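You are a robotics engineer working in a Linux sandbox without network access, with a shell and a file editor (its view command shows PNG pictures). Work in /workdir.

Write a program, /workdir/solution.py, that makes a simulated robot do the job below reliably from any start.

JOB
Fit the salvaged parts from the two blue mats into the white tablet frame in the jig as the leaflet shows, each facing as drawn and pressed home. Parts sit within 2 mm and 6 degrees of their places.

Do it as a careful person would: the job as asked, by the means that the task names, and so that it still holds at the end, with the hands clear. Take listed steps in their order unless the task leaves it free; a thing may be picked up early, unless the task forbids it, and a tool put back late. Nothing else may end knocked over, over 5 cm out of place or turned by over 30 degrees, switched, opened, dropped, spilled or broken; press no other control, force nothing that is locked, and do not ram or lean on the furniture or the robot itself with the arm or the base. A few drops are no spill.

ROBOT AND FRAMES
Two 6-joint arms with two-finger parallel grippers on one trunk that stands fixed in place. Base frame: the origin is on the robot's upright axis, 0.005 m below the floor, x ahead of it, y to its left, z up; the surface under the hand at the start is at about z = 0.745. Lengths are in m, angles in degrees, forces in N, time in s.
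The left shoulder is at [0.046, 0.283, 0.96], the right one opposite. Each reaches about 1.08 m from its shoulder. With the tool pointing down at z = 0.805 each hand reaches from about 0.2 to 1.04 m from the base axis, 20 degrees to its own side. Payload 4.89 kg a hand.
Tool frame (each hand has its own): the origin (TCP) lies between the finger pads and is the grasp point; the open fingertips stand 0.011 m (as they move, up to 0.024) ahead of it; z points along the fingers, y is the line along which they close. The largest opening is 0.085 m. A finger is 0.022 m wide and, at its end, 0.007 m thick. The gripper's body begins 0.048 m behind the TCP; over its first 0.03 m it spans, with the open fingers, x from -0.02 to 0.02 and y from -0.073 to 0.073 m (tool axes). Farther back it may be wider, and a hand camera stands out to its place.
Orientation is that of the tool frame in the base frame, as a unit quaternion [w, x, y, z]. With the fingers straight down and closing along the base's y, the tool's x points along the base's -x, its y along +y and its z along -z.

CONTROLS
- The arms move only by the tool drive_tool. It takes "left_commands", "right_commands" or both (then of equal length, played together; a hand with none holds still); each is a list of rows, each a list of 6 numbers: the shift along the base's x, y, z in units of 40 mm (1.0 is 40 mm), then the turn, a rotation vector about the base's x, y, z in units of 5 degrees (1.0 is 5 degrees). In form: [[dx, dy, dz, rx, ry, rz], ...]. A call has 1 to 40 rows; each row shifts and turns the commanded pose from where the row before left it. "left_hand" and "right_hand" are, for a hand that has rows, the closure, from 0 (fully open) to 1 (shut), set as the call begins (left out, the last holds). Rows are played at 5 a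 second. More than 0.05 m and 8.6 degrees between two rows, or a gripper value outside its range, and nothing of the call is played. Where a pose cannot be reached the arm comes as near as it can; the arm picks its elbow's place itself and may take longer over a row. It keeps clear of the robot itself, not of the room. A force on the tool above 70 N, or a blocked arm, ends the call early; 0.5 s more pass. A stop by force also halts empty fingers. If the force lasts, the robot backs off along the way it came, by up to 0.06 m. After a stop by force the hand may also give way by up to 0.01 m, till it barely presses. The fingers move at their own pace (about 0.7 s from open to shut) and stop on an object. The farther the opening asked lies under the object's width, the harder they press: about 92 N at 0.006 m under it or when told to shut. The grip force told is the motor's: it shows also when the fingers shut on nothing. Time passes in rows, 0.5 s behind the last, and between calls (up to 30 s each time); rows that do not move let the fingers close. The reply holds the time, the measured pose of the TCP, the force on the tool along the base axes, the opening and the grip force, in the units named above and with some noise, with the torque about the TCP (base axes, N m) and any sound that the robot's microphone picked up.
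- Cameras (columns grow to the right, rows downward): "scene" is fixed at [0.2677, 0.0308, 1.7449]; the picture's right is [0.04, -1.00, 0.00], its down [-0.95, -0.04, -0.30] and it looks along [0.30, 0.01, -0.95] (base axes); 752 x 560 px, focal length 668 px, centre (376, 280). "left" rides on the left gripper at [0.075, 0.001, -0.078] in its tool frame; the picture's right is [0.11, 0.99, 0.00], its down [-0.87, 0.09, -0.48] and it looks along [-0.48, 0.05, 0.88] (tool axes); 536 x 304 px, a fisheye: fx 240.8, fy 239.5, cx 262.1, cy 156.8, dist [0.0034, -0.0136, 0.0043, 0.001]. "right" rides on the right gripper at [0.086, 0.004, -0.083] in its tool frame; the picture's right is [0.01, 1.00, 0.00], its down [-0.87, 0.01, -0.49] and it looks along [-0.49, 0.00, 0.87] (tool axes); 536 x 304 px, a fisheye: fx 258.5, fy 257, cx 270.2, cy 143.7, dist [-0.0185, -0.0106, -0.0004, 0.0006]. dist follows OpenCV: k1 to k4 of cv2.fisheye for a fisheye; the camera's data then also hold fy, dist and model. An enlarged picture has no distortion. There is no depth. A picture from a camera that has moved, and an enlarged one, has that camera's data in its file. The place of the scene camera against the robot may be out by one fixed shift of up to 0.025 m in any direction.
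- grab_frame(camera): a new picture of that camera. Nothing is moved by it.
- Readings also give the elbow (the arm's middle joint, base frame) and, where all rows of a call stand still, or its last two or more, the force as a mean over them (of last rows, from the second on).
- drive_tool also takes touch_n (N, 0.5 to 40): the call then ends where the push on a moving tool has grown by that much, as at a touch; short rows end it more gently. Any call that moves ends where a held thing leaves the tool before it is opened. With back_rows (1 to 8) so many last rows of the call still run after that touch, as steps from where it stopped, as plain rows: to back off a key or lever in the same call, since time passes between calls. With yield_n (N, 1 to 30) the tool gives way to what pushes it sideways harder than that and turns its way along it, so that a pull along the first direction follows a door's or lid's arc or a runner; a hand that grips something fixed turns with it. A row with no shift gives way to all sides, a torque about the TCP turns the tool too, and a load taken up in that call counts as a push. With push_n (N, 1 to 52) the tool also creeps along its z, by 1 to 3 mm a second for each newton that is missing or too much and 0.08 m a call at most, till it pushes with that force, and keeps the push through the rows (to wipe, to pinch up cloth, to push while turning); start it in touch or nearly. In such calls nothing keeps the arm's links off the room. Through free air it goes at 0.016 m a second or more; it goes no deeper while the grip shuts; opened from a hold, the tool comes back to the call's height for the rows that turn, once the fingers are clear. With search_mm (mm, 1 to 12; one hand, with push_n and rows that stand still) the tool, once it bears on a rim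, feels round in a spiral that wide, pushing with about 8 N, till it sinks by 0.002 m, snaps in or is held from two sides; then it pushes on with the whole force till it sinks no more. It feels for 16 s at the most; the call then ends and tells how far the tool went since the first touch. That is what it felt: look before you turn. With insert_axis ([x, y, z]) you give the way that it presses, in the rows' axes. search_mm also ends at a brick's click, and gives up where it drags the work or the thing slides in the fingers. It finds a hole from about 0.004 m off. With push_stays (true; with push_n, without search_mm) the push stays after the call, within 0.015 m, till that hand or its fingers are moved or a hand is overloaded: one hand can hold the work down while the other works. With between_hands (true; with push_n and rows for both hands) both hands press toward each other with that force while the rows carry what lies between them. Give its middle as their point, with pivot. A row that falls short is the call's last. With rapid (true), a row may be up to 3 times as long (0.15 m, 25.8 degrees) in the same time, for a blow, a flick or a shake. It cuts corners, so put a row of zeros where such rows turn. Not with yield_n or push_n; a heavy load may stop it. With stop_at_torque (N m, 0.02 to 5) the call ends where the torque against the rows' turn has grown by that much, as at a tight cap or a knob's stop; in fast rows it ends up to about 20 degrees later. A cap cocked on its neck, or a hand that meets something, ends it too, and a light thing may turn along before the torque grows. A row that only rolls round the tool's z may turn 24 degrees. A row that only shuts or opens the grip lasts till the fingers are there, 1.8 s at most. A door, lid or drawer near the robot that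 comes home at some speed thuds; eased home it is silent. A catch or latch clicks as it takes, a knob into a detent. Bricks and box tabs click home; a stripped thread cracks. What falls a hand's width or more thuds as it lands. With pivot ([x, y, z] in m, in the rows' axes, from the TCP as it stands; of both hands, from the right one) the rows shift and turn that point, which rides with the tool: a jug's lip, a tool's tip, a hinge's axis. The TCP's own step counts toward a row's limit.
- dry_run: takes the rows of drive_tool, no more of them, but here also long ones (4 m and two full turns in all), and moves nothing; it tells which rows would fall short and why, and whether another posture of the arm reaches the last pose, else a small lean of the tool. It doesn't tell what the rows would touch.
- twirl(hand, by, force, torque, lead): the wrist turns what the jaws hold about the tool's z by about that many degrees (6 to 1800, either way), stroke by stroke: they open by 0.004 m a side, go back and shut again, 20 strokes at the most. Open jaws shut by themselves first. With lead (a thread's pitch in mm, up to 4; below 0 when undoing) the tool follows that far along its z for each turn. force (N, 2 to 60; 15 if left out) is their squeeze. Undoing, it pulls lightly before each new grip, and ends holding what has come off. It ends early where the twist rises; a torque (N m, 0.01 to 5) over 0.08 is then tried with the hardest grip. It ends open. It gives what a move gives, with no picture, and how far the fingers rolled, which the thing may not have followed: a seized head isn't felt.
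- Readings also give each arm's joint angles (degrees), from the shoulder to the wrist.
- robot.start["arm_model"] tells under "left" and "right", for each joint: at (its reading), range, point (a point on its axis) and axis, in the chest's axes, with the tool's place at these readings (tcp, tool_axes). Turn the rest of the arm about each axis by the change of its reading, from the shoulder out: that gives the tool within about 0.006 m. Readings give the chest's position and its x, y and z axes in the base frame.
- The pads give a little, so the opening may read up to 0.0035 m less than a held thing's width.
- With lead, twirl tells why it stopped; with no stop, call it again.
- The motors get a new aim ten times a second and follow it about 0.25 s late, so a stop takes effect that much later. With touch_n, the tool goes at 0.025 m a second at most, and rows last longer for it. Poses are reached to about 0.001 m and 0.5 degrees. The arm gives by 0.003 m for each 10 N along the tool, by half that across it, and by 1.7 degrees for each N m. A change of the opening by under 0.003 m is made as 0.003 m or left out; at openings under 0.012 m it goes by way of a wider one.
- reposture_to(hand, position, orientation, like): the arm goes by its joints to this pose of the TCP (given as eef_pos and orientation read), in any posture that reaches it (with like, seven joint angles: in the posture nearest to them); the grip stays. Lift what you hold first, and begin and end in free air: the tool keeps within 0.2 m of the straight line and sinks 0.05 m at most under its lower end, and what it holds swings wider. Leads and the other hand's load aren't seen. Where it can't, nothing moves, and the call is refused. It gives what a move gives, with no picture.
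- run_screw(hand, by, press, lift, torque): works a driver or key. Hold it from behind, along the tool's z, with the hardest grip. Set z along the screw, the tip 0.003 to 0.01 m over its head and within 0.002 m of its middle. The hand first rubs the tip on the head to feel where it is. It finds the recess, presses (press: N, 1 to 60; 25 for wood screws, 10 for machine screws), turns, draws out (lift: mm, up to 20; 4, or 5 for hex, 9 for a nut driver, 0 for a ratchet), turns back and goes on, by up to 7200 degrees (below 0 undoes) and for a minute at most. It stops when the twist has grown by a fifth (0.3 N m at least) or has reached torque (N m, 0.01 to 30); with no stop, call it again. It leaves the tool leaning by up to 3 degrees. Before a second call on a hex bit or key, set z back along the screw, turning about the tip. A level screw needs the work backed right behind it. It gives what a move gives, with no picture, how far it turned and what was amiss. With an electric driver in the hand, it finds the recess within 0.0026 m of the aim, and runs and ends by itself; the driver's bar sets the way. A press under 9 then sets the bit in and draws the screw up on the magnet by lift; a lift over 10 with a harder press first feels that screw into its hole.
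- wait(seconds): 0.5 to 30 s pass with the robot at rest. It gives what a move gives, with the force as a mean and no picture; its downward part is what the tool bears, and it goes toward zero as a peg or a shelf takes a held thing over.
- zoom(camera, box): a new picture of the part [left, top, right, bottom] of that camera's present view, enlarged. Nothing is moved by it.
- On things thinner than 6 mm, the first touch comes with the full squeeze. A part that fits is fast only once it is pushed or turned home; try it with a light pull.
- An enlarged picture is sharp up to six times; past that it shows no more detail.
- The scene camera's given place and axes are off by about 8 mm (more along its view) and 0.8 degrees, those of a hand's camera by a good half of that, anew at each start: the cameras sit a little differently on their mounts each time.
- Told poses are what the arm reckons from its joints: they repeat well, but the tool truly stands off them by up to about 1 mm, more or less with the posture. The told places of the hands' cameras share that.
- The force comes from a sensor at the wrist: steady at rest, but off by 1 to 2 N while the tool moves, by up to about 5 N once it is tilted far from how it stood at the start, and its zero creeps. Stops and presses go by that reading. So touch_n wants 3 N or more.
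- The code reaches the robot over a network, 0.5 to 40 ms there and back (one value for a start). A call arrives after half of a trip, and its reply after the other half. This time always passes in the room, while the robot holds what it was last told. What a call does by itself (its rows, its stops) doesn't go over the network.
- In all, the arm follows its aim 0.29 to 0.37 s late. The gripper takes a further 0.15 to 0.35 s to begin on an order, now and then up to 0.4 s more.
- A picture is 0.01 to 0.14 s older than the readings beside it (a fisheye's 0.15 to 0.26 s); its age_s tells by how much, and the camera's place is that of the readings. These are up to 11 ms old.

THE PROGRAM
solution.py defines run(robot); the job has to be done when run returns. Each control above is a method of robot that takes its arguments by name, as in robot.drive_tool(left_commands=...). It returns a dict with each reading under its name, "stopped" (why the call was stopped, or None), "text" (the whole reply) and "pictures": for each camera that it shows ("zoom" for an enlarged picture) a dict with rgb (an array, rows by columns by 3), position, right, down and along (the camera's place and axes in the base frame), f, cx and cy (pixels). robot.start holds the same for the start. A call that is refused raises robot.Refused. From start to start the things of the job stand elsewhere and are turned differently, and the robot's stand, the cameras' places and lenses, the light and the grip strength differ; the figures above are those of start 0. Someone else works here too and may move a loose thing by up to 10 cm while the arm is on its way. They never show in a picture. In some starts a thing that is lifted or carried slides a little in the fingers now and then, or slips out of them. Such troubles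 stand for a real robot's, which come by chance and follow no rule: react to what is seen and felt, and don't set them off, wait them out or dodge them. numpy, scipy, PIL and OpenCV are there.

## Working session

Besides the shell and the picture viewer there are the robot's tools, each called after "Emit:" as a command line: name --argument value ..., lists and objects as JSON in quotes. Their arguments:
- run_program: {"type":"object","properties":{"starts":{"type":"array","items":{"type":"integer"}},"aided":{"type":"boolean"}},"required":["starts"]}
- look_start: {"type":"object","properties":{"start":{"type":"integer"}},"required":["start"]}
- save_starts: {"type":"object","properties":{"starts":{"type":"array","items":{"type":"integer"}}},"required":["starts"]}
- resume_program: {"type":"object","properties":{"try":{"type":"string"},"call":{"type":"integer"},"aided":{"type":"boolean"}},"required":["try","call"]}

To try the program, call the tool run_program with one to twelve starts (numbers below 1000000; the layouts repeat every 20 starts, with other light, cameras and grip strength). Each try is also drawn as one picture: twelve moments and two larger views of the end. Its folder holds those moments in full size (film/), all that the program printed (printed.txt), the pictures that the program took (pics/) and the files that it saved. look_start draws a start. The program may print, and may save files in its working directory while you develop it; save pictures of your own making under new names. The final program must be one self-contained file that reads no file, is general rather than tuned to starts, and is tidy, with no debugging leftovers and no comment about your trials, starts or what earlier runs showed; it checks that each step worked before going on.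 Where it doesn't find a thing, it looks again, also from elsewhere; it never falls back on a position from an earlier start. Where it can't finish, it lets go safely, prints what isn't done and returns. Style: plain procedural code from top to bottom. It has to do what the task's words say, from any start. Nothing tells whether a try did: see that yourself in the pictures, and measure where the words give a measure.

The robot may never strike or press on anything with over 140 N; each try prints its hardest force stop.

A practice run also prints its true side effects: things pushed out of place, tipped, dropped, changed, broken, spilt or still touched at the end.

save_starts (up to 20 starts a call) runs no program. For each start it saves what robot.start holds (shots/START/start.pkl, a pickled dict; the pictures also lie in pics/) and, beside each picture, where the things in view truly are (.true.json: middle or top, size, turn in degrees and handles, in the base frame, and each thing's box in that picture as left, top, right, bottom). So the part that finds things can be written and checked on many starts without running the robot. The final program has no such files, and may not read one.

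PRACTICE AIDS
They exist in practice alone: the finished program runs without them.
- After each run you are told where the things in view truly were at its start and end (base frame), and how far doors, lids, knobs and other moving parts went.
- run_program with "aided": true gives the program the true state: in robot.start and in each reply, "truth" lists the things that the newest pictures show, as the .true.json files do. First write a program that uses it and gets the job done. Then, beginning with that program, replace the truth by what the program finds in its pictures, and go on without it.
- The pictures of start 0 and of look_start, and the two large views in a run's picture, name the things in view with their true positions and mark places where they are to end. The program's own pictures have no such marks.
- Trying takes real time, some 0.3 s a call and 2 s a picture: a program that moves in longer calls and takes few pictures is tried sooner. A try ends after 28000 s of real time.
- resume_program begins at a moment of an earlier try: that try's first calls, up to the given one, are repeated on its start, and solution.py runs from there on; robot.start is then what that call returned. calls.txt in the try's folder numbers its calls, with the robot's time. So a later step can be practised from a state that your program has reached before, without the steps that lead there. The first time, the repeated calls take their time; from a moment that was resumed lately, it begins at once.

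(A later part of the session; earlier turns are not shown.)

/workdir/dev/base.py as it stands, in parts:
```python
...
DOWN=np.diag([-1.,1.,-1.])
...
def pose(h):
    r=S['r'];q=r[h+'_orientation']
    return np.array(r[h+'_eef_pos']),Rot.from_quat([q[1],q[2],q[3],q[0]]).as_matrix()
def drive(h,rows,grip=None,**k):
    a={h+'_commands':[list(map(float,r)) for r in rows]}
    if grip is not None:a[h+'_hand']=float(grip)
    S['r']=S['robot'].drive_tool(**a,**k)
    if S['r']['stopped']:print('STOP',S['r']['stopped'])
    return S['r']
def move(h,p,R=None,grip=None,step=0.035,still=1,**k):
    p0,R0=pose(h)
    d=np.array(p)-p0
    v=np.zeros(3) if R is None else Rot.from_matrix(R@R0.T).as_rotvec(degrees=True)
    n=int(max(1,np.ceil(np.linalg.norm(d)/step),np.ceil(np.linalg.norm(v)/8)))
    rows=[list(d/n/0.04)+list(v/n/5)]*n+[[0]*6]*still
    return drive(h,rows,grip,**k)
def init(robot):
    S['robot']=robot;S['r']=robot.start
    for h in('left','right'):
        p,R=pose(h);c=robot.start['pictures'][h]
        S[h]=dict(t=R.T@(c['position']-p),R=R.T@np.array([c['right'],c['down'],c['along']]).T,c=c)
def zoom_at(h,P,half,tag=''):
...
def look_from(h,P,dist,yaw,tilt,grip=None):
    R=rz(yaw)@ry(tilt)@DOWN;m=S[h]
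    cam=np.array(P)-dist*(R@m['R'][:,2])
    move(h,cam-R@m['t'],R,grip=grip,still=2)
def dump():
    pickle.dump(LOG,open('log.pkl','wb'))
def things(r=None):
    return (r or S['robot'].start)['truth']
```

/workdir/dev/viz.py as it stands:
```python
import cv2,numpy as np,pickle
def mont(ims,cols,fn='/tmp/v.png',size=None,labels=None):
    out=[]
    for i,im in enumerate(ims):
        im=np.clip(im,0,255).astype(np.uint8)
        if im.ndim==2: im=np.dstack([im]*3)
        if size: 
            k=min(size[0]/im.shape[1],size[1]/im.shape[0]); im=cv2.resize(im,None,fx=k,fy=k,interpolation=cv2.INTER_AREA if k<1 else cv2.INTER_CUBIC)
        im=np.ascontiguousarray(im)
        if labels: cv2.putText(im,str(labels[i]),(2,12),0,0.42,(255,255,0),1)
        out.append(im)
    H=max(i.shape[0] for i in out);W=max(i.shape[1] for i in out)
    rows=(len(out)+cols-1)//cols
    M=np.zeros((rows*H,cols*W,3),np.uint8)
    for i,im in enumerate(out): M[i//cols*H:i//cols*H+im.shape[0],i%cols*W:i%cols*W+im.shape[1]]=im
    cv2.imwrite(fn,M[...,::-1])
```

View /tmp/a.png

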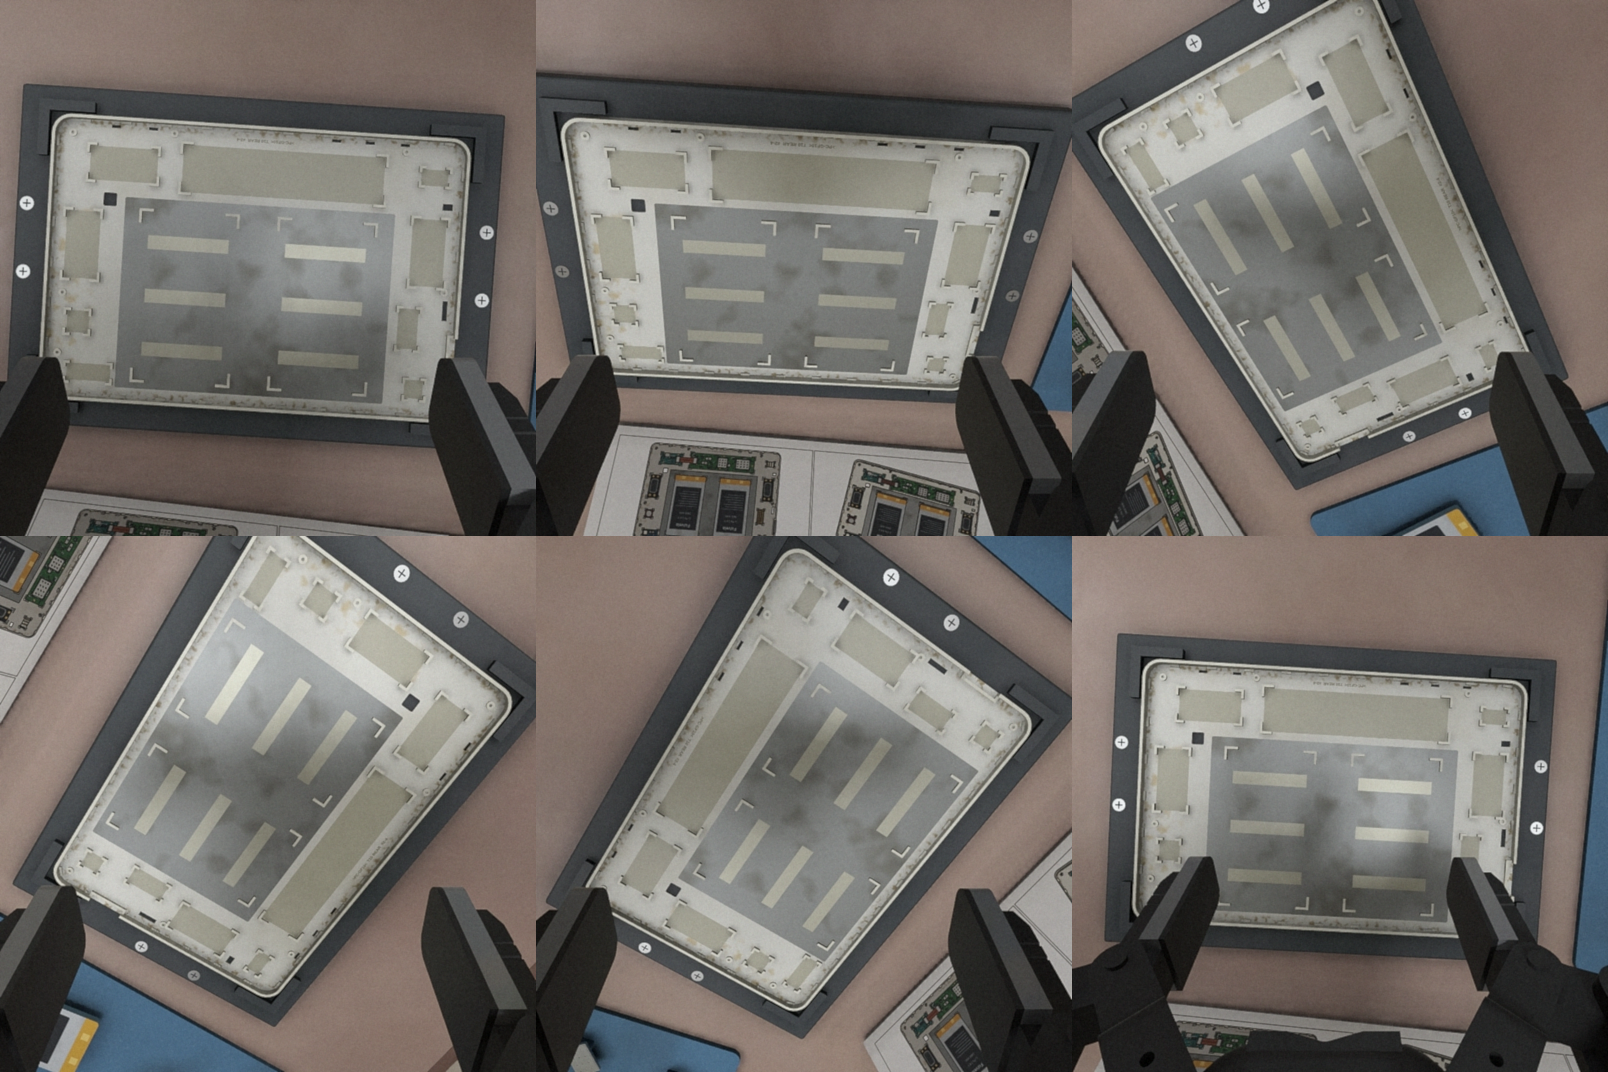

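View /tmp/b.png

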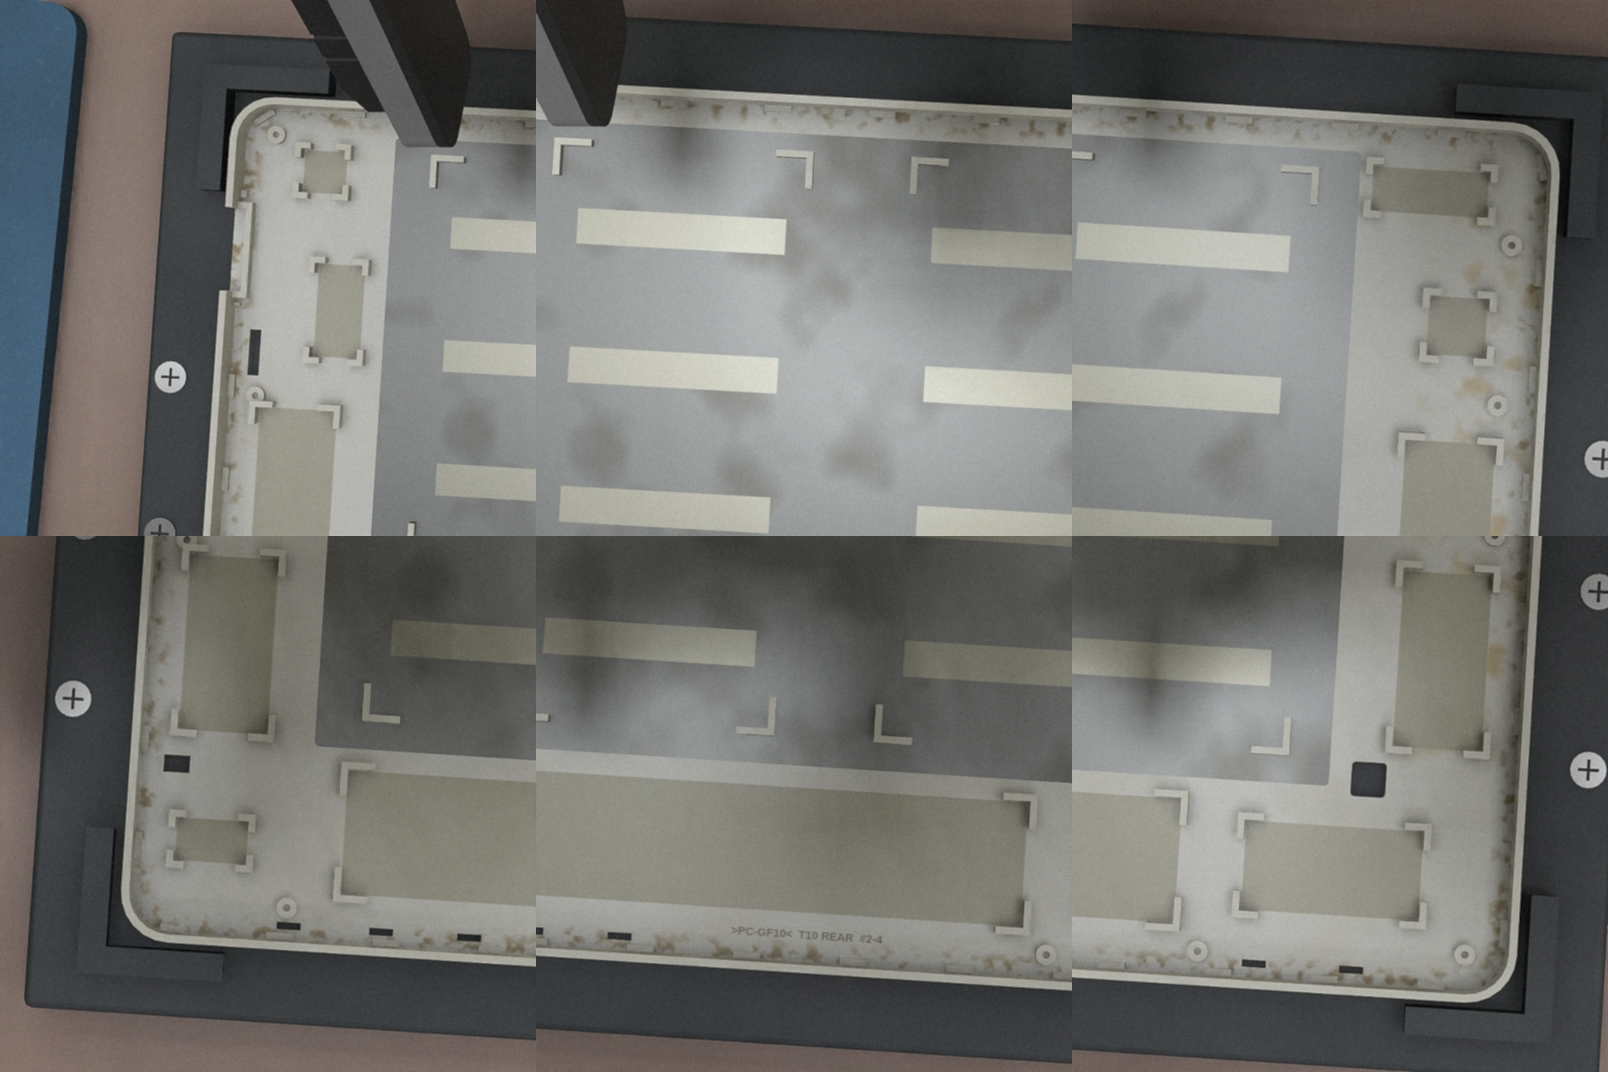

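View /tmp/c.png

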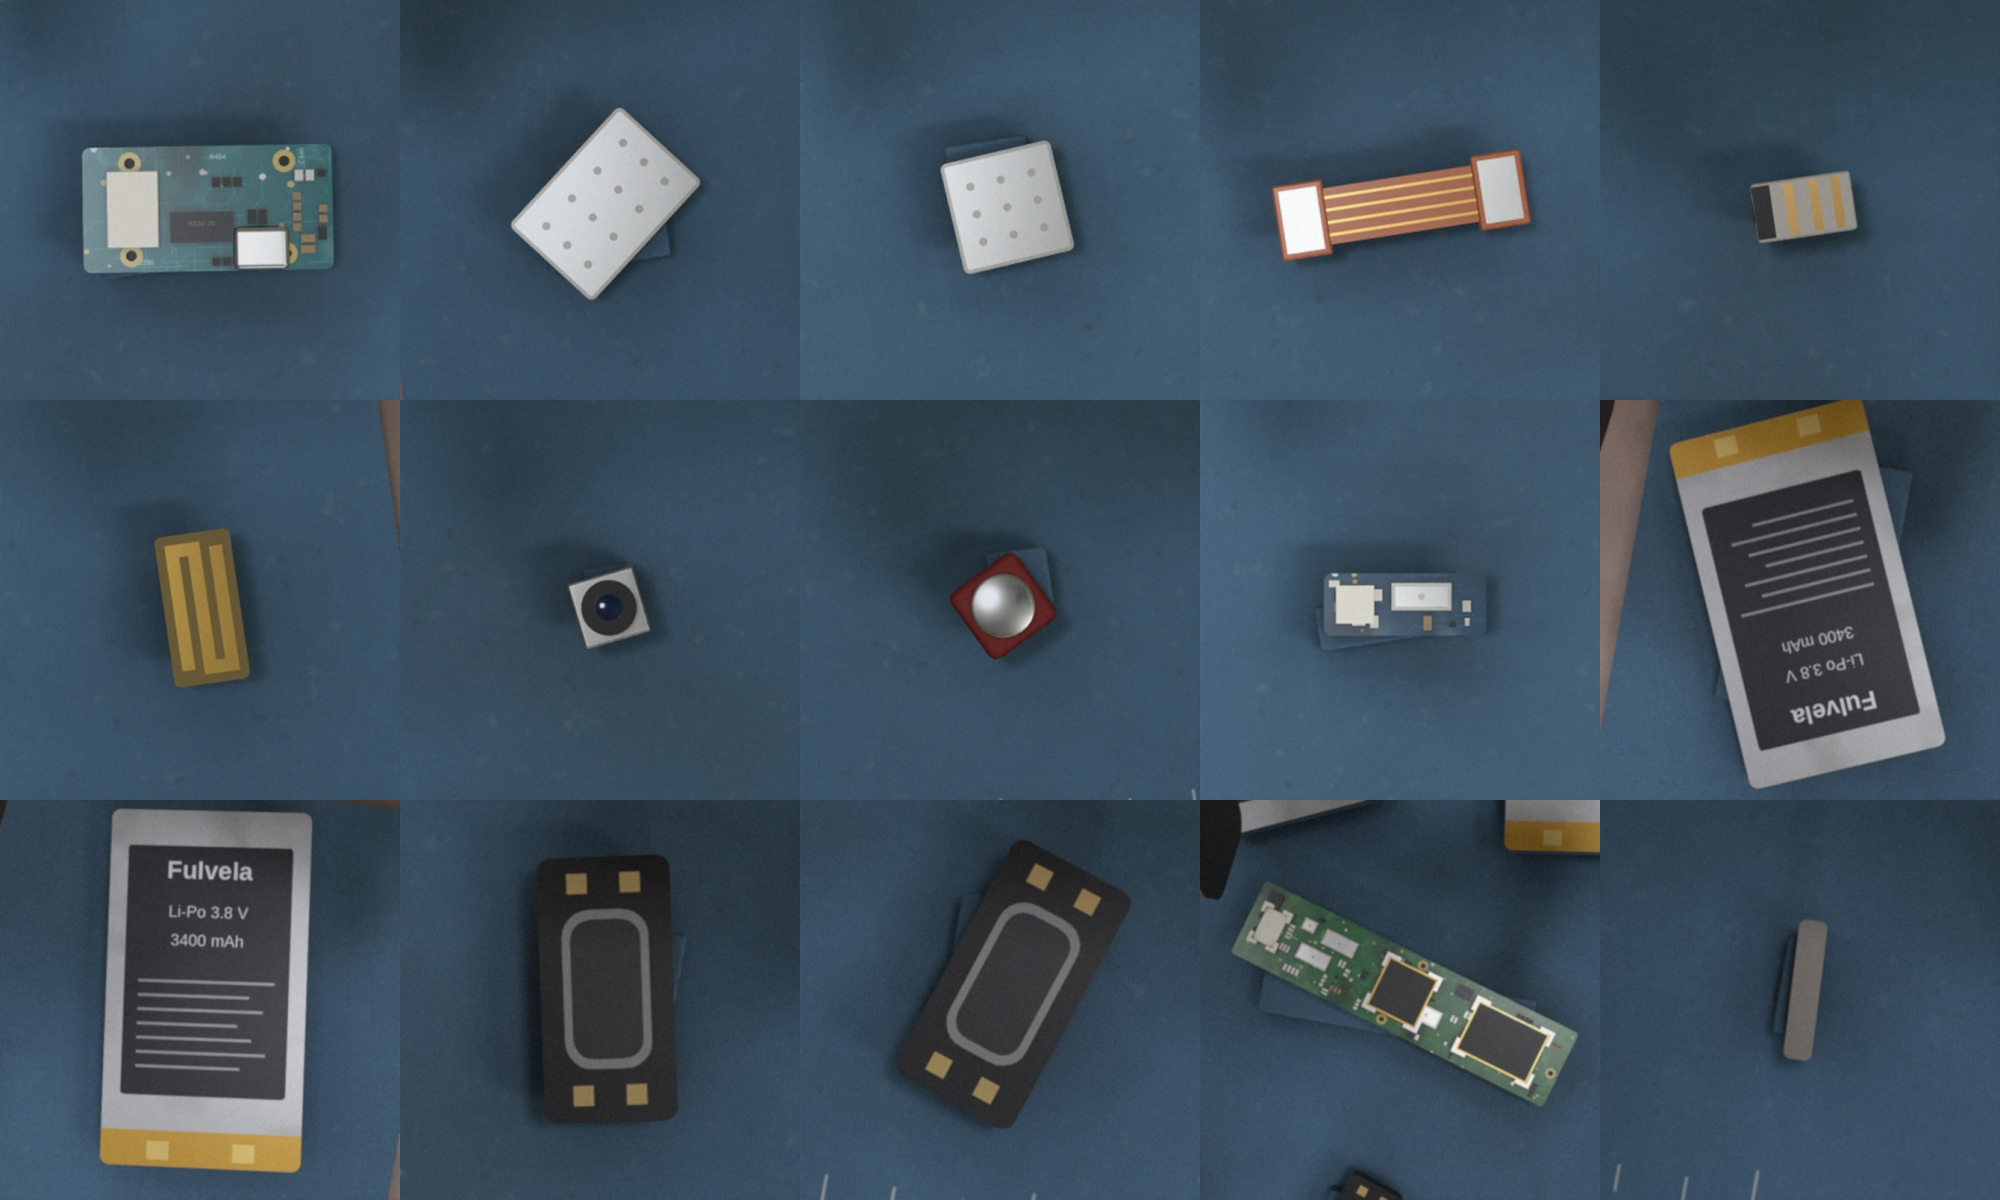

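```bash
cd /workdir/dev && cat > geo.py <<'EOF'
import numpy as np, cv2, pickle
from scipy.spatial.transform import Rotation as Rot
from scipy import ndimage as ndi
from scipy.optimize import least_squares
from viz import mont
def T(R=np.eye(3),t=(0,0,0)):
    M=np.eye(4);M[:3,:3]=R;M[:3,3]=t;return M
def rz(a): return Rot.from_euler('z',a,degrees=True).as_matrix()
def camT(z): # mm
    R=np.array([z['right'],z['down'],z['along']]).T
    return T(Rot.from_matrix(R).as_matrix(),z['position']*1000)
def proj(z,M,P):
    Q=P@M[:3,:3].T+M[:3,3]
    return np.stack([z['cx']-0.5+z['f']*Q[...,0]/Q[...,2],z['cy']-0.5+z['f']*Q[...,1]/Q[...,2]],-1)
def ortho(z,M,x0,x1,y0,y1,res,h=0):
    xs=np.arange(x0,x1,res)+res/2;ys=np.arange(y1,y0,-res)-res/2
    X,Y=np.meshgrid(xs,ys);uv=proj(z,M,np.stack([X,Y,X*0+h],-1)).astype(np.float32)
    return cv2.remap(z['rgb'],uv[...,0],uv[...,1],cv2.INTER_CUBIC)
def grid(im,x0,x1,y0,y1,res,step=10,lab=1):
    im=im.copy()
    for x in np.arange(np.ceil(x0/step)*step,x1,step):
        c=int((x-x0)/res);cv2.line(im,(c,0),(c,8),(255,0,0));cv2.putText(im,'%g'%x,(c+1,18),0,0.35,(255,255,0))
        for y in np.arange(np.ceil(y0/step)*step,y1,step):
            r=int((y1-y)/res);cv2.circle(im,(c,r),1,(255,0,0),-1)
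    for y in np.arange(np.ceil(y0/step)*step,y1,step):
        r=int((y1-y)/res);cv2.putText(im,'%g'%y,(0,r),0,0.35,(255,255,0))
    return im
def d6(x): return T(Rot.from_rotvec(x[3:6]).as_matrix(),x[:3])
inv=np.linalg.inv
EOF
python3 -c "
from geo import *
L=pickle.load(open('../runs/004_start0/log.pkl','rb'))
z=L[0]
C=camT(z)
def back(u,v,h):
    d=C[:3,:3]@[(u-z['cx'])/z['f'],(v-z['cy'])/z['f'],1];return C[:3,3]+d*(h-C[2,3])/d[2]
a,b,c,d=[back(*p,758.5) for p in[(125,197),(395,212),(383,403),(115,386)]]
print(a,b,c,d,np.linalg.norm(a-b),np.linalg.norm(b-c))
yaw=np.degrees(np.arctan2(*(a-b)[1::-1]));print(yaw)
o=back(256,268,763)
F=T(rz(yaw)*0.98,[o[0],o[1],758.5]);print(F)
B=(-130,130,-90,90,0.17)
cv2.imwrite('/tmp/a.png',grid(ortho(z,inv(C)@F,*B),*B)[...,::-1])
"
```

```text
[635.215786  -69.8486243 758.5      ] [642.55267684  84.24025352 758.5       ] [752.29992927  78.77274296 758.5       ] [743.59364606 -75.41962078 758.5       ] 154.26345074106106 109.88336128488994
-92.72606065613289
[[-4.66095694e-02  9.78890979e-01  0.00000000e+00  6.75019912e+02]
 [-9.78890979e-01 -4.66095694e-02 -0.00000000e+00  5.20505467e+00]
 [-0.00000000e+00  0.00000000e+00  9.80000000e-01  7.58500000e+02]
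 [ 0.00000000e+00  0.00000000e+00  0.00000000e+00  1.00000000e+00]]
```

View /tmp/a.png

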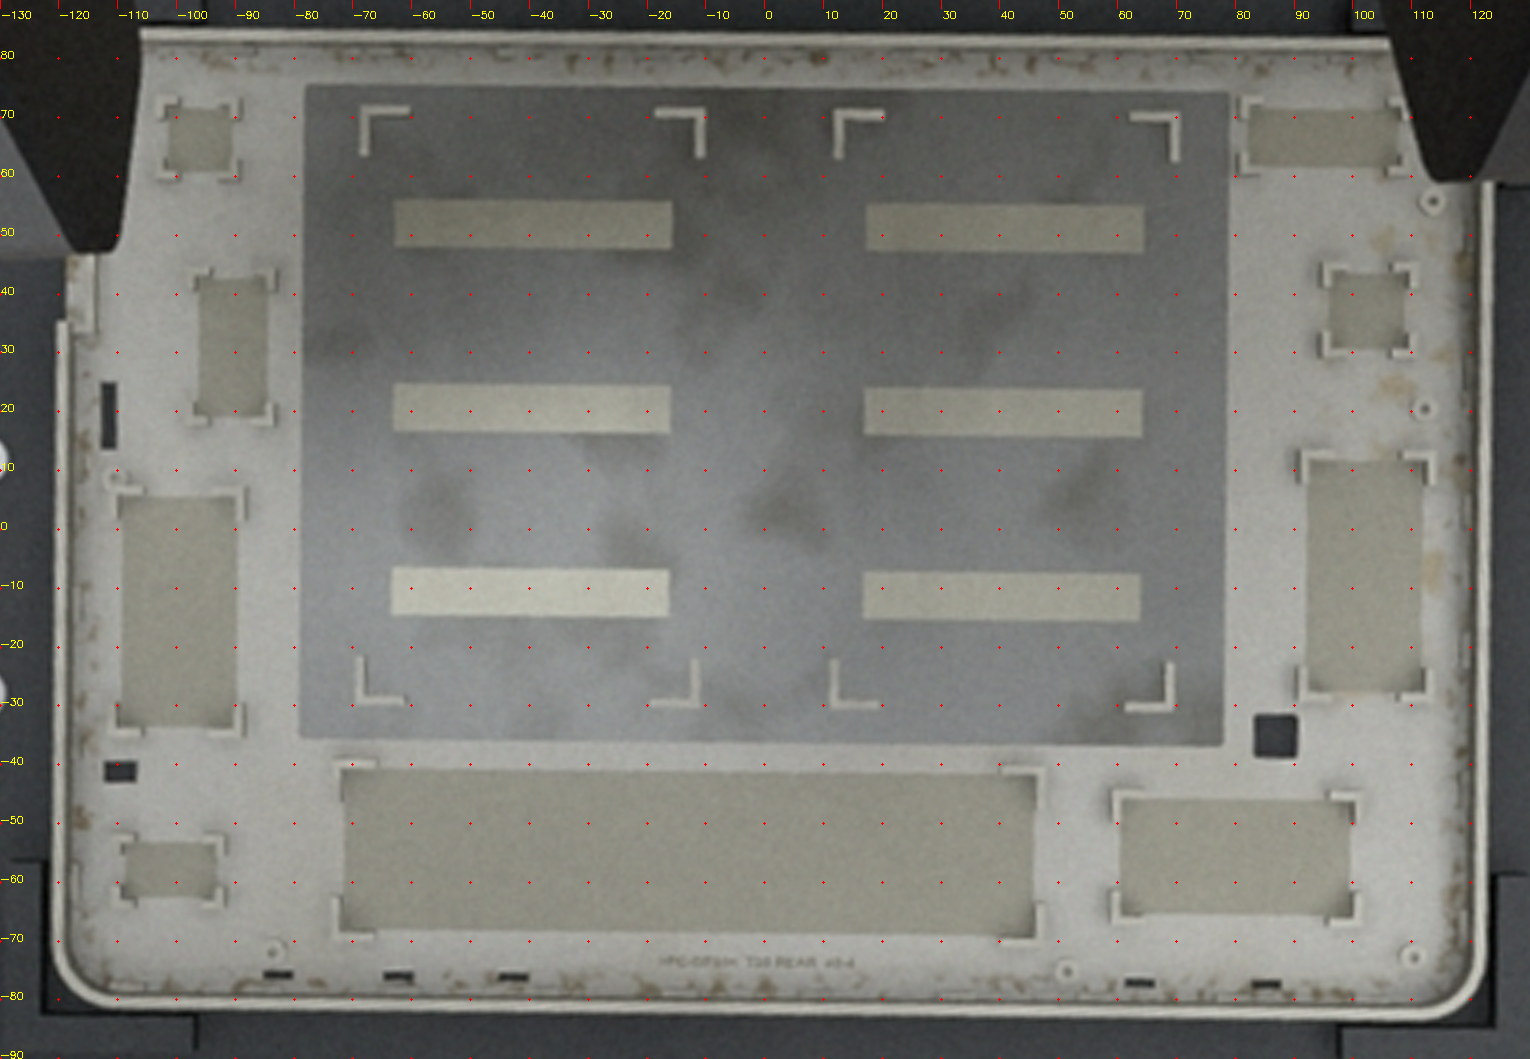

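```bash
cd /workdir/dev && cat >> geo.py <<'EOF'
def rect_samples(r,step=2.,margin=1.5):
    # returns side id, points, outward normals
    x,y,w,h=r[:4];out=[]
    for side,(nx,ny) in enumerate([(1,0),(-1,0),(0,1),(0,-1)]):
        ln=(h if nx else w)/2-margin
        if ln<0: continue
        for t in np.linspace(-ln,ln,max(1,int(2*ln/step)+1)) if ln>step/2 else [0]:
            out.append((side,x+nx*w/2+abs(ny)*t,y+ny*h/2+abs(nx)*t,nx,ny))
    return np.array(out)
def find_edges(z,M,P,N,pol,rng):
    if 'g' not in z: z['g']=cv2.GaussianBlur(z['rgb'].astype(np.float32).mean(2),(0,0),0.8)
    n=41;s=np.linspace(-rng,rng,n)
    Tn=np.stack([-N[:,1],N[:,0],0*N[:,0]],1)
    prof=0
    for t in(-.6,-.3,0,.3,.6):
        uv=proj(z,M,P[:,None]+s[None,:,None]*N[:,None]+t*Tn[:,None])
        prof=prof+ndi.map_coordinates(z['g'],[uv[...,1],uv[...,0]],order=3,cval=np.nan,prefilter=False)/5
    g=np.gradient(prof,axis=1)/(s[1]-s[0])*pol[:,None]
    ok=np.isfinite(g).all(1)&(np.nanmin(prof,1)>32);g=np.nan_to_num(g)
    k=g.argmax(1);ok&=(k>0)&(k<n-1);k=np.clip(k,1,n-2);i=np.arange(len(k))
    a,b,c=g[i,k-1],g[i,k],g[i,k+1]
    off=s[k]+(s[1]-s[0])*0.5*(a-c)/np.minimum(a-2*b+c,-1e-9)
    ok&=b>6
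    return ok,off,b
def backp(z,M,uv,h):
    Mi=inv(M);d=np.stack([(uv[:,0]-z['cx']+.5)/z['f'],(uv[:,1]-z['cy']+.5)/z['f'],np.ones(len(uv))],1)@Mi[:3,:3].T
    return Mi[:3,3]+d*((h-Mi[2,3])/d[:,2])[:,None]
EOF
cat > fitframe.py <<'EOF'
from geo import *
import warnings;warnings.simplefilter('ignore')
L=pickle.load(open('../runs/004_start0/log.pkl','rb'))[:12]
R={'plate':[0,19.3,157.5,111,1,1.5],'main':[-12.5,-55,118,27.5,1,7.5],'teal':[80,-55.3,39,19.5,1,6],'spkL':[-99,-14.5,19.5,39,1,6],'spkR':[102,-7.5,19.5,39,1,6],
'jack':[-100.5,-58.5,16,9,1,3.5],'aerial':[-90.5,30.5,12,23.5,1,4],'cam':[-96.5,65.7,11,11,1,3.5],'narrow':[94.7,67,25.5,10,1,3.8],'buzz':[102.3,37.7,13,13,1,4],
'h1':[87.2,-34.8,7.5,7.5,1,1.5],'h2':[-111.5,18.7,2.6,11,1,1.2],'h3':[-109.2,-41.8,5.5,3.5,1,1.2]}
for i,x in enumerate((-39.5,40.5)):
    for j,y in enumerate((-11,20.3,51.6)):R[f's{i}{j}']=[x,y,47.3,8,-1,1.5]
names=list(R);X=np.array([R[n][:4] for n in names],float)
F=T(rz(-93)*0.98,[675.02,5.2,758.5])
Ms=[inv(camT(z))@F for z in L]
def samples(X):
    S=[np.c_[np.full(len(s),i),s] for i,n in enumerate(names) for s in [rect_samples(X[i],1.5,R[n][5])]]
    S=np.vstack(S);idx=S[:,0].astype(int)
    return idx,np.c_[S[:,2:4],0*idx],np.c_[S[:,4:6],0*idx],np.array([R[names[i]][4] for i in idx])
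idx,P,N,pol=samples(X)
B=(-120,120,-80,80,0.5)
ref=ortho(L[0],Ms[0],*B).mean(2).astype(np.float32)
hp=lambda a:np.clip(cv2.GaussianBlur(a,(0,0),1)-cv2.GaussianBlur(a,(0,0),4),-8,8)
for k,z in enumerate(L):
    im=ortho(z,Ms[k],-140,140,-100,100,0.5).mean(2).astype(np.float32)
    _,_,_,l=cv2.minMaxLoc(cv2.matchTemplate(hp(im),hp(ref),cv2.TM_CCORR))
    Ms[k]=Ms[k]@T(t=[(l[0]-40)*.5,-(l[1]-40)*.5,0])
    for rng in(2.5,2,1.2,1):
        ok,off,b=find_edges(z,Ms[k],P,N,pol,rng)
        uv=proj(z,Ms[k],(P+off[:,None]*N)[ok])
        r=least_squares(lambda x:((backp(z,Ms[k]@d6(x),uv,0)-P[ok])*N[ok]).sum(1),np.zeros(6),loss='cauchy',f_scale=0.3,x_scale=[1,1,1,.01,.01,.01])
        Ms[k]=Ms[k]@d6(r.x)
    print(k,l,ok.sum(),np.median(abs(r.fun)))
X0=X.copy()
for it in range(2):
    idx,P,N,pol=samples(X);obs=[]
    for k,z in enumerate(L):
        ok,off,b=find_edges(z,Ms[k],P,N,pol,1)
        obs.append((idx[ok],N[ok],proj(z,Ms[k],(P+off[:,None]*N)[ok])))
    def edge_res(Xn,MM,fs=1):
        out=[]
        for k,(i,n,uv) in enumerate(obs):
            q=backp(dict(f=L[k]['f']*fs,cx=L[k]['cx'],cy=L[k]['cy']),MM[k],uv,0)
            out.append(((q[:,:2]-Xn[i,:2])*n[:,:2]).sum(1)-(Xn[i,2:]*abs(n[:,:2])).sum(1)/2)
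        return out
    def res(x):
        Xn=X+x[:X.size].reshape(X.shape)
        return np.concatenate(edge_res(Xn,[M@d6(x[X.size+6*k:]) for k,M in enumerate(Ms)])+[0.02*(Xn-X0).ravel()])
    r=least_squares(res,np.zeros(X.size+72),loss='cauchy',f_scale=0.08,x_scale='jac',max_nfev=15)
    X=X+r.x[:X.size].reshape(X.shape);Ms=[M@d6(r.x[X.size+6*k:]) for k,M in enumerate(Ms)]
    print('rms',np.median(abs(r.fun)))
for n,x in zip(names,X):print(n,np.round(x,2))
# hand-eye
def HE(x): return [inv(camT(z)@d6(x[:6]))@F@d6(x[6:12])@T(np.eye(3)*(1+x[12])) for z in L]
for nf in(13,14):
    r=least_squares(lambda x:np.concatenate(edge_res(X,HE(x),1+(x[13] if nf>13 else 0))),np.zeros(nf),x_scale='jac')
    print(np.round(r.x[:3],2),np.round(np.degrees(r.x[3:6]),2),np.round(r.x[6:9],2),np.round(np.degrees(r.x[9:12]),2),r.x[12:],np.median(abs(r.fun)))
    if nf==13:
      for k,M in enumerate(HE(r.x)):
        a=inv(M);b=inv(Ms[k]);print(k,np.round(a[:3,3]-b[:3,3],2),np.round(Rot.from_matrix(a[:3,:3]@b[:3,:3].T).as_rotvec(degrees=True),3))
pickle.dump((names,X,Ms),open('frame0.pkl','wb'))
EOF
time python3 fitframe.py
```

```text
0 (40, 40) 1204 0.10567972943402282
1 (38, 39) 1205 0.10324142119478807
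2 (38, 37) 1202 0.09575792645012982
3 (35, 36) 1200 0.09306066463999052
4 (38, 41) 1201 0.09726263486381015
5 (39, 40) 1110 0.09419570442361724
6 (42, 42) 291 0.10445237473615165
7 (37, 43) 351 0.04463419040790484
8 (36, 42) 238 0.08205921699430618
9 (43, 38) 316 0.07195965959426864
10 (40, 39) 387 0.05922962398893361
11 (42, 38) 277 0.05089124735570749
rms 0.07644412395922151
rms 0.025669602308203032
plate [-7.0000e-02  1.9360e+01  1.5733e+02  1.1135e+02]
main [-12.22 -54.98 117.41  27.48]
teal [ 80.64 -54.99  39.21  19.68]
spkL [-99.21 -14.9   19.66  39.21]
spkR [102.14  -7.18  19.67  39.41]
jack [-100.22  -58.81   15.77    9.47]
aerial [-90.42  30.07  11.84  23.57]
cam [-96.36  65.34  10.92  10.88]
narrow [94.36 67.21 25.6   9.9 ]
buzz [102.08  37.96  12.86  12.87]
h1 [ 87.4  -34.4    7.51   7.48]
h2 [-111.51   18.24    2.57   11.7 ]
h3 [-109.04  -42.21    5.52    3.6 ]
s00 [-39.58 -11.03  47.14   8.07]
s01 [-39.56  20.26  47.18   8.07]
s02 [-39.56  51.54  47.17   8.07]
s10 [ 40.59 -11.03  47.13   8.07]
s11 [40.59 20.26 47.14  8.06]
s12 [40.58 51.55 47.16  8.07]
[ 0.69  1.61 -8.03] [0.15 0.12 0.03] [-1.9   0.62  0.97] [ 0.12  0.02 -0.25] [0.0229858] 0.10350171740597425
0 [ 0.26  0.73 -0.32] [-0.119 -0.021 -0.009]
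1 [-0.59 -0.11  0.51] [-0.013 -0.049 -0.025]
2 [ 0.46  0.01 -0.16] [-0.052  0.106 -0.017]
3 [ 0.69  0.8  -0.55] [-0.146  0.138 -0.031]
4 [-0.63  0.49 -0.04] [-0.118 -0.11   0.043]
5 [-0.27  0.09  0.02] [-0.031 -0.045 -0.017]
6 [-0.26  0.32  0.21] [-0.059 -0.022  0.051]
7 [-0.73 -0.1   0.56] [ 0.018 -0.017 -0.028]
8 [ 1.25  0.61 -0.09] [-0.102  0.293  0.047]
9 [ 0.79 -0.72 -0.06] [0.267 0.111 0.035]
10 [-0.25 -0.79  0.11] [ 0.19  -0.057  0.007]
11 [ 0.11  0.7  -0.19] [-0.164 -0.014  0.078]
[ 0.68  1.59 -8.53] [0.14 0.12 0.03] [-1.9   0.62  0.97] [ 0.11  0.02 -0.25] [0.02264967 0.00213506] 0.10630527589007865
real	0m10.982s
user	0m15.284s
sys	0m0.319s
```

```bash
cd /workdir/dev && cat > e2.py <<'EOF'
SEATS={'main0':(-66,-57),'main1':(40,-57),'teal':(82,-57),'spkL':(-102,-16),'spkR':(104,-8),'jack':(-103,-61),'aerial':(-93,30),'cam':(-99,66),'narrow':(96,68),'buzz':(104,38),'key':(-121,46),'bat':(0,-28)}
def run(robot):
    init(robot)
    F=np.array([0.6765,0.0065,0.7595]);RF=rz(-93.25)
    move('left',[0.5,0.45,1.0])
    for h in('right','left'):
        sg=1 if h=='right' else -1
        for yaw,tilt,d in[(0,28,0.3),(0,0,0.22),(90,0,0.26),(0,0,0.32),(-90,0,0.26),(0,15,0.2)]:
            look_from(h,F,d,yaw,tilt);zoom_at(h,F,0.13,'frame')
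        for yaw in(-90,0,90):
            for n,(u,v) in SEATS.items():
                if (u>=0)!=(h=='right'):continue
                P=F+RF@[u,v,0]*0.00098
                look_from(h,P,0.17,yaw,0);zoom_at(h,P,0.08,'wide '+n);zoom_at(h,P,0.03,'seat '+n)
        for yaw in(90,0,-90):
            for i,t in enumerate(things()):
                if t['centre'][1]*sg<0 and 'mat' not in t['name']:
                    look_from(h,t['centre'],0.17,yaw,0);zoom_at(h,t['centre'],max(0.03,max(t['size'])*0.6),f"part {i} "+t['name'])
                    if 'main' in t['name']:
                        for k in(-1,0,1):zoom_at(h,t['centre']+rz(t['yaw'])@[0.04*k,0,0],0.03,f'sub {i}')
        if h=='left':
            t=things()[4]
            for k in(-1,0,1):
                P=t['centre']+rz(t['yaw'])@[0.04*k,0,0]
                look_from(h,P,0.18,0,28);zoom_at(h,P,0.028,'top main')
        P=F+RF@[0,20,0]*0.00098
        move(h,P+[0,0,0.06],DOWN)
        for g in(0,0.2,0.35,0.5,0.65,0.8,0.9,1):
            r=move(h,P+[0,0,0.028],DOWN,grip=g,still=5)
            f0=r[h+'_force']
            zoom_at(h,pose(h)[0]-[0,0,0.02],0.06,f'fing {g}')
            r=drive(h,[[0,0,-0.02,0,0,0]]*25,touch_n=4)
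            r2=S['r']=robot.wait(seconds=0.5)
            print(h,g,r[h+'_gripper_width'],r[h+'_eef_pos'],f0,r[h+'_force'],r2[h+'_force'],r[h+'_grasp_force'],r['time'])
        print(r['text'])
        move(h,P+[0,0,0.06],DOWN,grip=0)
        for d in(0.0001,0.0002,-0.0002,0.0005,-0.0005,0.002,0.02):
            p=pose(h)[0];r=drive(h,[[d/0.04,d/0.04,0,0,0,0]]);print(d,pose(h)[0]-p,r[h+'_orientation'])
        move(h,[0.5,-0.45*sg,1.0],DOWN)
    dump()
EOF
cat base.py e2.py > ../solution.py
```

```text
(no output)
```

Emit:
run_program --starts '[0]' --aided true

```text
start 0: the program ran to its end; ended at 333 s after 322 calls; force stops 0; side effects: none; picture: runs/005_start0/film.png
truly, at the start (base frame, m): flat tablet battery middle [0.741, 0.346, 0.758], turned 109.0 degrees; flat tablet battery middle [0.739, 0.238, 0.758], turned -87.0 degrees; black tablet speaker middle [0.564, 0.373, 0.758], turned 97.0 degrees; black tablet speaker middle [0.555, 0.302, 0.758], turned 67.0 degrees; green main board middle [0.638, 0.292, 0.758], turned 69.0 degrees; teal charging board middle [0.71, -0.238, 0.758], turned -89.0 degrees; long shield can middle [0.639, -0.236, 0.758], turned 138.0 degrees; square shield can middle [0.642, -0.303, 0.758], turned -76.0 degrees; orange flex link middle [0.567, -0.257, 0.758], turned -81.0 degrees; white headphone jack middle [0.502, -0.267, 0.759], turned -81.0 degrees; gold aerial block middle [0.656, -0.363, 0.758], turned -81.0 degrees; camera module middle [0.579, -0.349, 0.76], turned 106.0 degrees; red buzzer motor middle [0.51, -0.342, 0.759], turned 126.0 degrees; narrow blue board middle [0.725, -0.338, 0.758], turned 90.0 degrees; grey side key middle [0.548, 0.236, 0.758], turned -92.0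 degrees; blue parts mat middle [0.659, 0.295, 0.75], turned -95.0 degrees
truly, at the end (base frame, m): flat tablet battery middle [0.741, 0.346, 0.758], turned 109.0 degrees; flat tablet battery middle [0.739, 0.238, 0.758], turned -87.0 degrees; black tablet speaker middle [0.564, 0.373, 0.758], turned 97.0 degrees; black tablet speaker middle [0.555, 0.302, 0.758], turned 67.0 degrees; green main board middle [0.638, 0.292, 0.758], turned 69.0 degrees; teal charging board middle [0.71, -0.238, 0.758], turned -89.0 degrees; long shield can middle [0.639, -0.236, 0.758], turned 138.0 degrees; square shield can middle [0.642, -0.303, 0.758], turned -76.0 degrees; orange flex link middle [0.567, -0.257, 0.758], turned -81.0 degrees; white headphone jack middle [0.502, -0.267, 0.759], turned -81.0 degrees; gold aerial block middle [0.656, -0.363, 0.758], turned -81.0 degrees; camera module middle [0.579, -0.349, 0.76], turned 106.0 degrees; red buzzer motor middle [0.51, -0.342, 0.759], turned 126.0 degrees; narrow blue board middle [0.725, -0.338, 0.758], turned 90.0 degrees; grey side key middle [0.548, 0.236, 0.758], turned -92.0 degrees; white battery middle [0.566, -0.509, 0.758], turned -93.0 degrees
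the tool got
left 0.5 0.0423 [0.6958, 0.0057, 0.7812] [0.4, -1.1, -0.6] [0.1, -0.9, 0.7] [0.1, -1.2, 0.1] 0.0 299.3
STOP stopped in row 10 (left hand): the force on the tool changed by as much as was asked; the commanded pose now lies on the row's line, as far along as the tool got
left 0.65 0.0292 [0.6958, 0.0059, 0.7828] [0.2, -0.8, 0.1] [0.5, -1.3, 0.9] [0.2, -1.1, 0.3] 0.5 304.8
STOP stopped in row 9 (left hand): the force on the tool changed by as much as was asked; the commanded pose now lies on the row's line, as far along as the tool got
left 0.8 0.0173 [0.6964, 0.0047, 0.7833] [0.4, -0.9, -0.2] [-0.1, -0.5, 1.4] [-0.1, -0.6, 0.8] 0.1 310.0
STOP stopped in row 9 (left hand): the force on the tool changed by as much as was asked; the commanded pose now lies on the row's line, as far along as the tool got
left 0.9 0.0087 [0.6956, 0.0056, 0.7833] [0.2, -1.1, 0.0] [0.4, -0.8, 1.0] [0.5, -1.0, 0.5] 0.1 315.2
STOP stopped in row 9 (left hand): the force on the tool changed by as much as was asked; the commanded pose now lies on the row's line, as far along as the tool got
left 1 0.0 [0.6967, 0.0056, 0.783] [-0.2, -0.8, -0.5] [-0.4, -1.0, 1.1] [-0.3, -1.1, 0.7] 65.3 320.4
time: 320.4
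left_eef_pos: [0.6967, 0.0056, 0.783]
left_orientation: [0.0, 0.002, 1.0, 0.0]
left_force: [-0.4, -1.0, 1.1]
left_wrist_torque: [0.12, -0.04, -0.01]
left_gripper_width: 0.0
left_grasp_force: 65.3
left_joint angles: [22.9, 48.8, 0.0, 74.4, 123.2, 90.0, 22.7]
left_elbow: [0.3519, 0.2891, 1.24]
right_eef_pos: [0.4999, -0.4498, 1.0001]
right_orientation: [0.0, 0.001, 1.0, 0.0]
right_force: [0.3, 0.3, 0.7]
right_wrist_torque: [-0.04, 0.05, 0.01]
right_gripper_width: 0.0851
right_grasp_force: 0.1
right_joint angles: [-21.5, -6.1, 0.0, 117.1, 111.0, 90.0, -21.4]
right_elbow: [0.02, -0.3969, 1.3829]
left joints allow a turn about the tool's z of: [190.0, -150.0]
chest position: [0.0001, 0.0002, 0.96]
chest axes: [[1.0, 0.0, 0.0], [0.0, 1.0, 0.0], [0.0, 0.0, 1.0]]
stopped in row 9 (left hand): the force on the tool changed by as much as was asked; the commanded pose now lies on the row's line, as far along as the tool got
0.0001 [0. 0. 0.] [0.002, 0.002, 1.0, 0.0]
0.0002 [0. 0. 0.] [0.002, 0.002, 1.0, 0.0]
-0.0002 [0. 0. 0.] [0.002, 0.002, 1.0, 0.0]
0.0005 [ 1.0e-03  1.2e-03 -1.0e-04] [0.001, 0.002, 1.0, -0.001]
-0.0005 [-9.e-04 -1.e-03  1.e-04] [0.002, 0.002, 1.0, 0.0]
0.002 [0.0021 0.0022 0.    ] [0.001, 0.002, 1.0, -0.001]
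0.02 [ 0.0202  0.02   -0.0002] [0.001, 0.002, 1.0, -0.001]
```

```bash
cd /workdir; grep -v -E "^(left_|right_|chest|time)" runs/005_start0/printed.txt | uniq | cut -c1-200
```

```text
STOP stopped in row 25 (right hand): the force on the tool changed by as much as was asked; the commanded pose now lies on the row's line, as far along as the tool got
right 0 0.0851 [0.6959, 0.0057, 0.7694] [-0.3, 0.5, 0.2] [0.4, 0.3, 0.7] [0.5, 0.0, 0.1] 0.7 118.8
STOP stopped in row 17 (right hand): the force on the tool changed by as much as was asked; the commanded pose now lies on the row's line, as far along as the tool got
right 0.2 0.0683 [0.6961, 0.0051, 0.7753] [0.2, -0.8, -0.1] [0.0, -0.1, 1.2] [0.1, -0.1, 1.2] 0.6 125.7
STOP stopped in row 15 (right hand): the force on the tool changed by as much as was asked; the commanded pose now lies on the row's line, as far along as the tool got
right 0.35 0.0557 [0.6961, 0.0052, 0.7785] [0.5, -0.5, -0.3] [-0.4, 0.4, 1.4] [-0.4, 0.6, 0.5] 0.5 132.1
STOP stopped in row 11 (right hand): the force on the tool changed by as much as was asked; the commanded pose now lies on the row's line, as far along as the tool got
right 0.5 0.0423 [0.6961, 0.0054, 0.7805] [-0.1, 0.1, -0.6] [-0.4, 0.2, 1.6] [-0.3, 0.0, 1.2] 0.1 137.6
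STOP stopped in row 11 (right hand): the force on the tool changed by as much as was asked; the commanded pose now lies on the row's line, as far along as the tool got
right 0.65 0.0299 [0.6965, 0.0055, 0.7819] [0.0, 0.0, 0.4] [-0.1, 0.3, 1.0] [-0.2, 0.2, 0.8] 0.2 143.2
STOP stopped in row 10 (right hand): the force on the tool changed by as much as was asked; the commanded pose now lies on the row's line, as far along as the tool got
right 0.8 0.0168 [0.6964, 0.0055, 0.7827] [0.3, 0.4, -0.2] [-0.1, -0.3, 0.6] [0.1, -0.1, 0.0] 0.1 148.6
STOP stopped in row 10 (right hand): the force on the tool changed by as much as was asked; the commanded pose now lies on the row's line, as far along as the tool got
right 0.9 0.008 [0.6961, 0.0059, 0.7826] [0.1, 0.2, 0.6] [-0.3, 0.1, 1.4] [-0.1, 0.4, 0.8] 0.0 154.0
STOP stopped in row 10 (right hand): the force on the tool changed by as much as was asked; the commanded pose now lies on the row's line, as far along as the tool got
right 1 0.0 [0.696, 0.0053, 0.7824] [-1.0, 0.2, 0.1] [0.2, 0.2, 1.0] [0.3, 0.3, 0.3] 82.0 159.5
right joints allow a turn about the tool's z of: [150.0, -190.0]
stopped in row 10 (right hand): the force on the tool changed by as much as was asked; the commanded pose now lies on the row's line, as far along as the tool got
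0.0001 [0. 0. 0.] [0.001, 0.001, 1.0, 0.001]
0.0002 [0. 0. 0.] [0.001, 0.001, 1.0, 0.001]
-0.0002 [0. 0. 0.] [0.001, 0.001, 1.0, 0.001]
0.0005 [0.e+00 0.e+00 1.e-04] [0.001, 0.001, 1.0, 0.001]
-0.0005 [0. 0. 0.] [0.001, 0.001, 1.0, 0.001]
0.002 [ 1.9e-03  2.3e-03 -1.0e-04] [0.001, 0.001, 1.0, 0.001]
0.02 [ 0.0199  0.0197 -0.0001] [0.0, 0.001, 1.0, 0.0]
STOP stopped in row 25 (left hand): the force on the tool changed by as much as was asked; the commanded pose now lies on the row's line, as far along as the tool got
left 0 0.0851 [0.6965, 0.0053, 0.77] [0.2, -1.2, 0.1] [-0.1, -1.3, 0.9] [-0.2, -1.1, 0.7] 0.3 280.2
STOP stopped in row 19 (left hand): the force on the tool changed by as much as was asked; the commanded pose now lies on the row's line, as far along as the tool got
left 0.2 0.0683 [0.6955, 0.0054, 0.7757] [0.3, -0.5, 0.3] [-0.2, -0.9, 1.7] [0.2, -0.9, 1.0] 0.2 287.2
STOP stopped in row 15 (left hand): the force on the tool changed by as much as was asked; the commanded pose now lies on the row's line, as far along as the tool got
left 0.35 0.0552 [0.6968, 0.0052, 0.779] [0.0, -1.0, 0.0] [0.3, -0.8, 1.5] [0.2, -0.8, 1.0] 0.0 293.5
STOP stopped in row 12 (left hand): the force on the tool changed by as much as was asked; the commanded pose now lies on the row's line, as far along as the tool got
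left 0.5 0.0423 [0.6958, 0.0057, 0.7812] [0.4, -1.1, -0.6] [0.1, -0.9, 0.7] [0.1, -1.2, 0.1] 0.0 299.3
STOP stopped in row 10 (left hand): the force on the tool changed by as much as was asked; the commanded pose now lies on the row's line, as far along as the tool got
left 0.65 0.0292 [0.6958, 0.0059, 0.7828] [0.2, -0.8, 0.1] [0.5, -1.3, 0.9] [0.2, -1.1, 0.3] 0.5 304.8
STOP stopped in row 9 (left hand): the force on the tool changed by as much as was asked; the commanded pose now lies on the row's line, as far along as the tool got
left 0.8 0.0173 [0.6964, 0.0047, 0.7833] [0.4, -0.9, -0.2] [-0.1, -0.5, 1.4] [-0.1, -0.6, 0.8] 0.1 310.0
STOP stopped in row 9 (left hand): the force on the tool changed by as much as was asked; the commanded pose now lies on the row's line, as far along as the tool got
left 0.9 0.0087 [0.6956, 0.0056, 0.7833] [0.2, -1.1, 0.0] [0.4, -0.8, 1.0] [0.5, -1.0, 0.5] 0.1 315.2
STOP stopped in row 9 (left hand): the force on the tool changed by as much as was asked; the commanded pose now lies on the row's line, as far along as the tool got
left 1 0.0 [0.6967, 0.0056, 0.783] [-0.2, -0.8, -0.5] [-0.4, -1.0, 1.1] [-0.3, -1.1, 0.7] 65.3 320.4
left joints allow a turn about the tool's z of: [190.0, -150.0]
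stopped in row 9 (left hand): the force on the tool changed by as much as was asked; the commanded pose now lies on the row's line, as far along as the tool got
0.0001 [0. 0. 0.] [0.002, 0.002, 1.0, 0.0]
0.0002 [0. 0. 0.] [0.002, 0.002, 1.0, 0.0]
-0.0002 [0. 0. 0.] [0.002, 0.002, 1.0, 0.0]
0.0005 [ 1.0e-03  1.2e-03 -1.0e-04] [0.001, 0.002, 1.0, -0.001]
-0.0005 [-9.e-04 -1.e-03  1.e-04] [0.002, 0.002, 1.0, 0.0]
0.002 [0.0021 0.0022 0.    ] [0.001, 0.002, 1.0, -0.001]
0.02 [ 0.0202  0.02   -0.0002] [0.001, 0.002, 1.0, -0.001]
```

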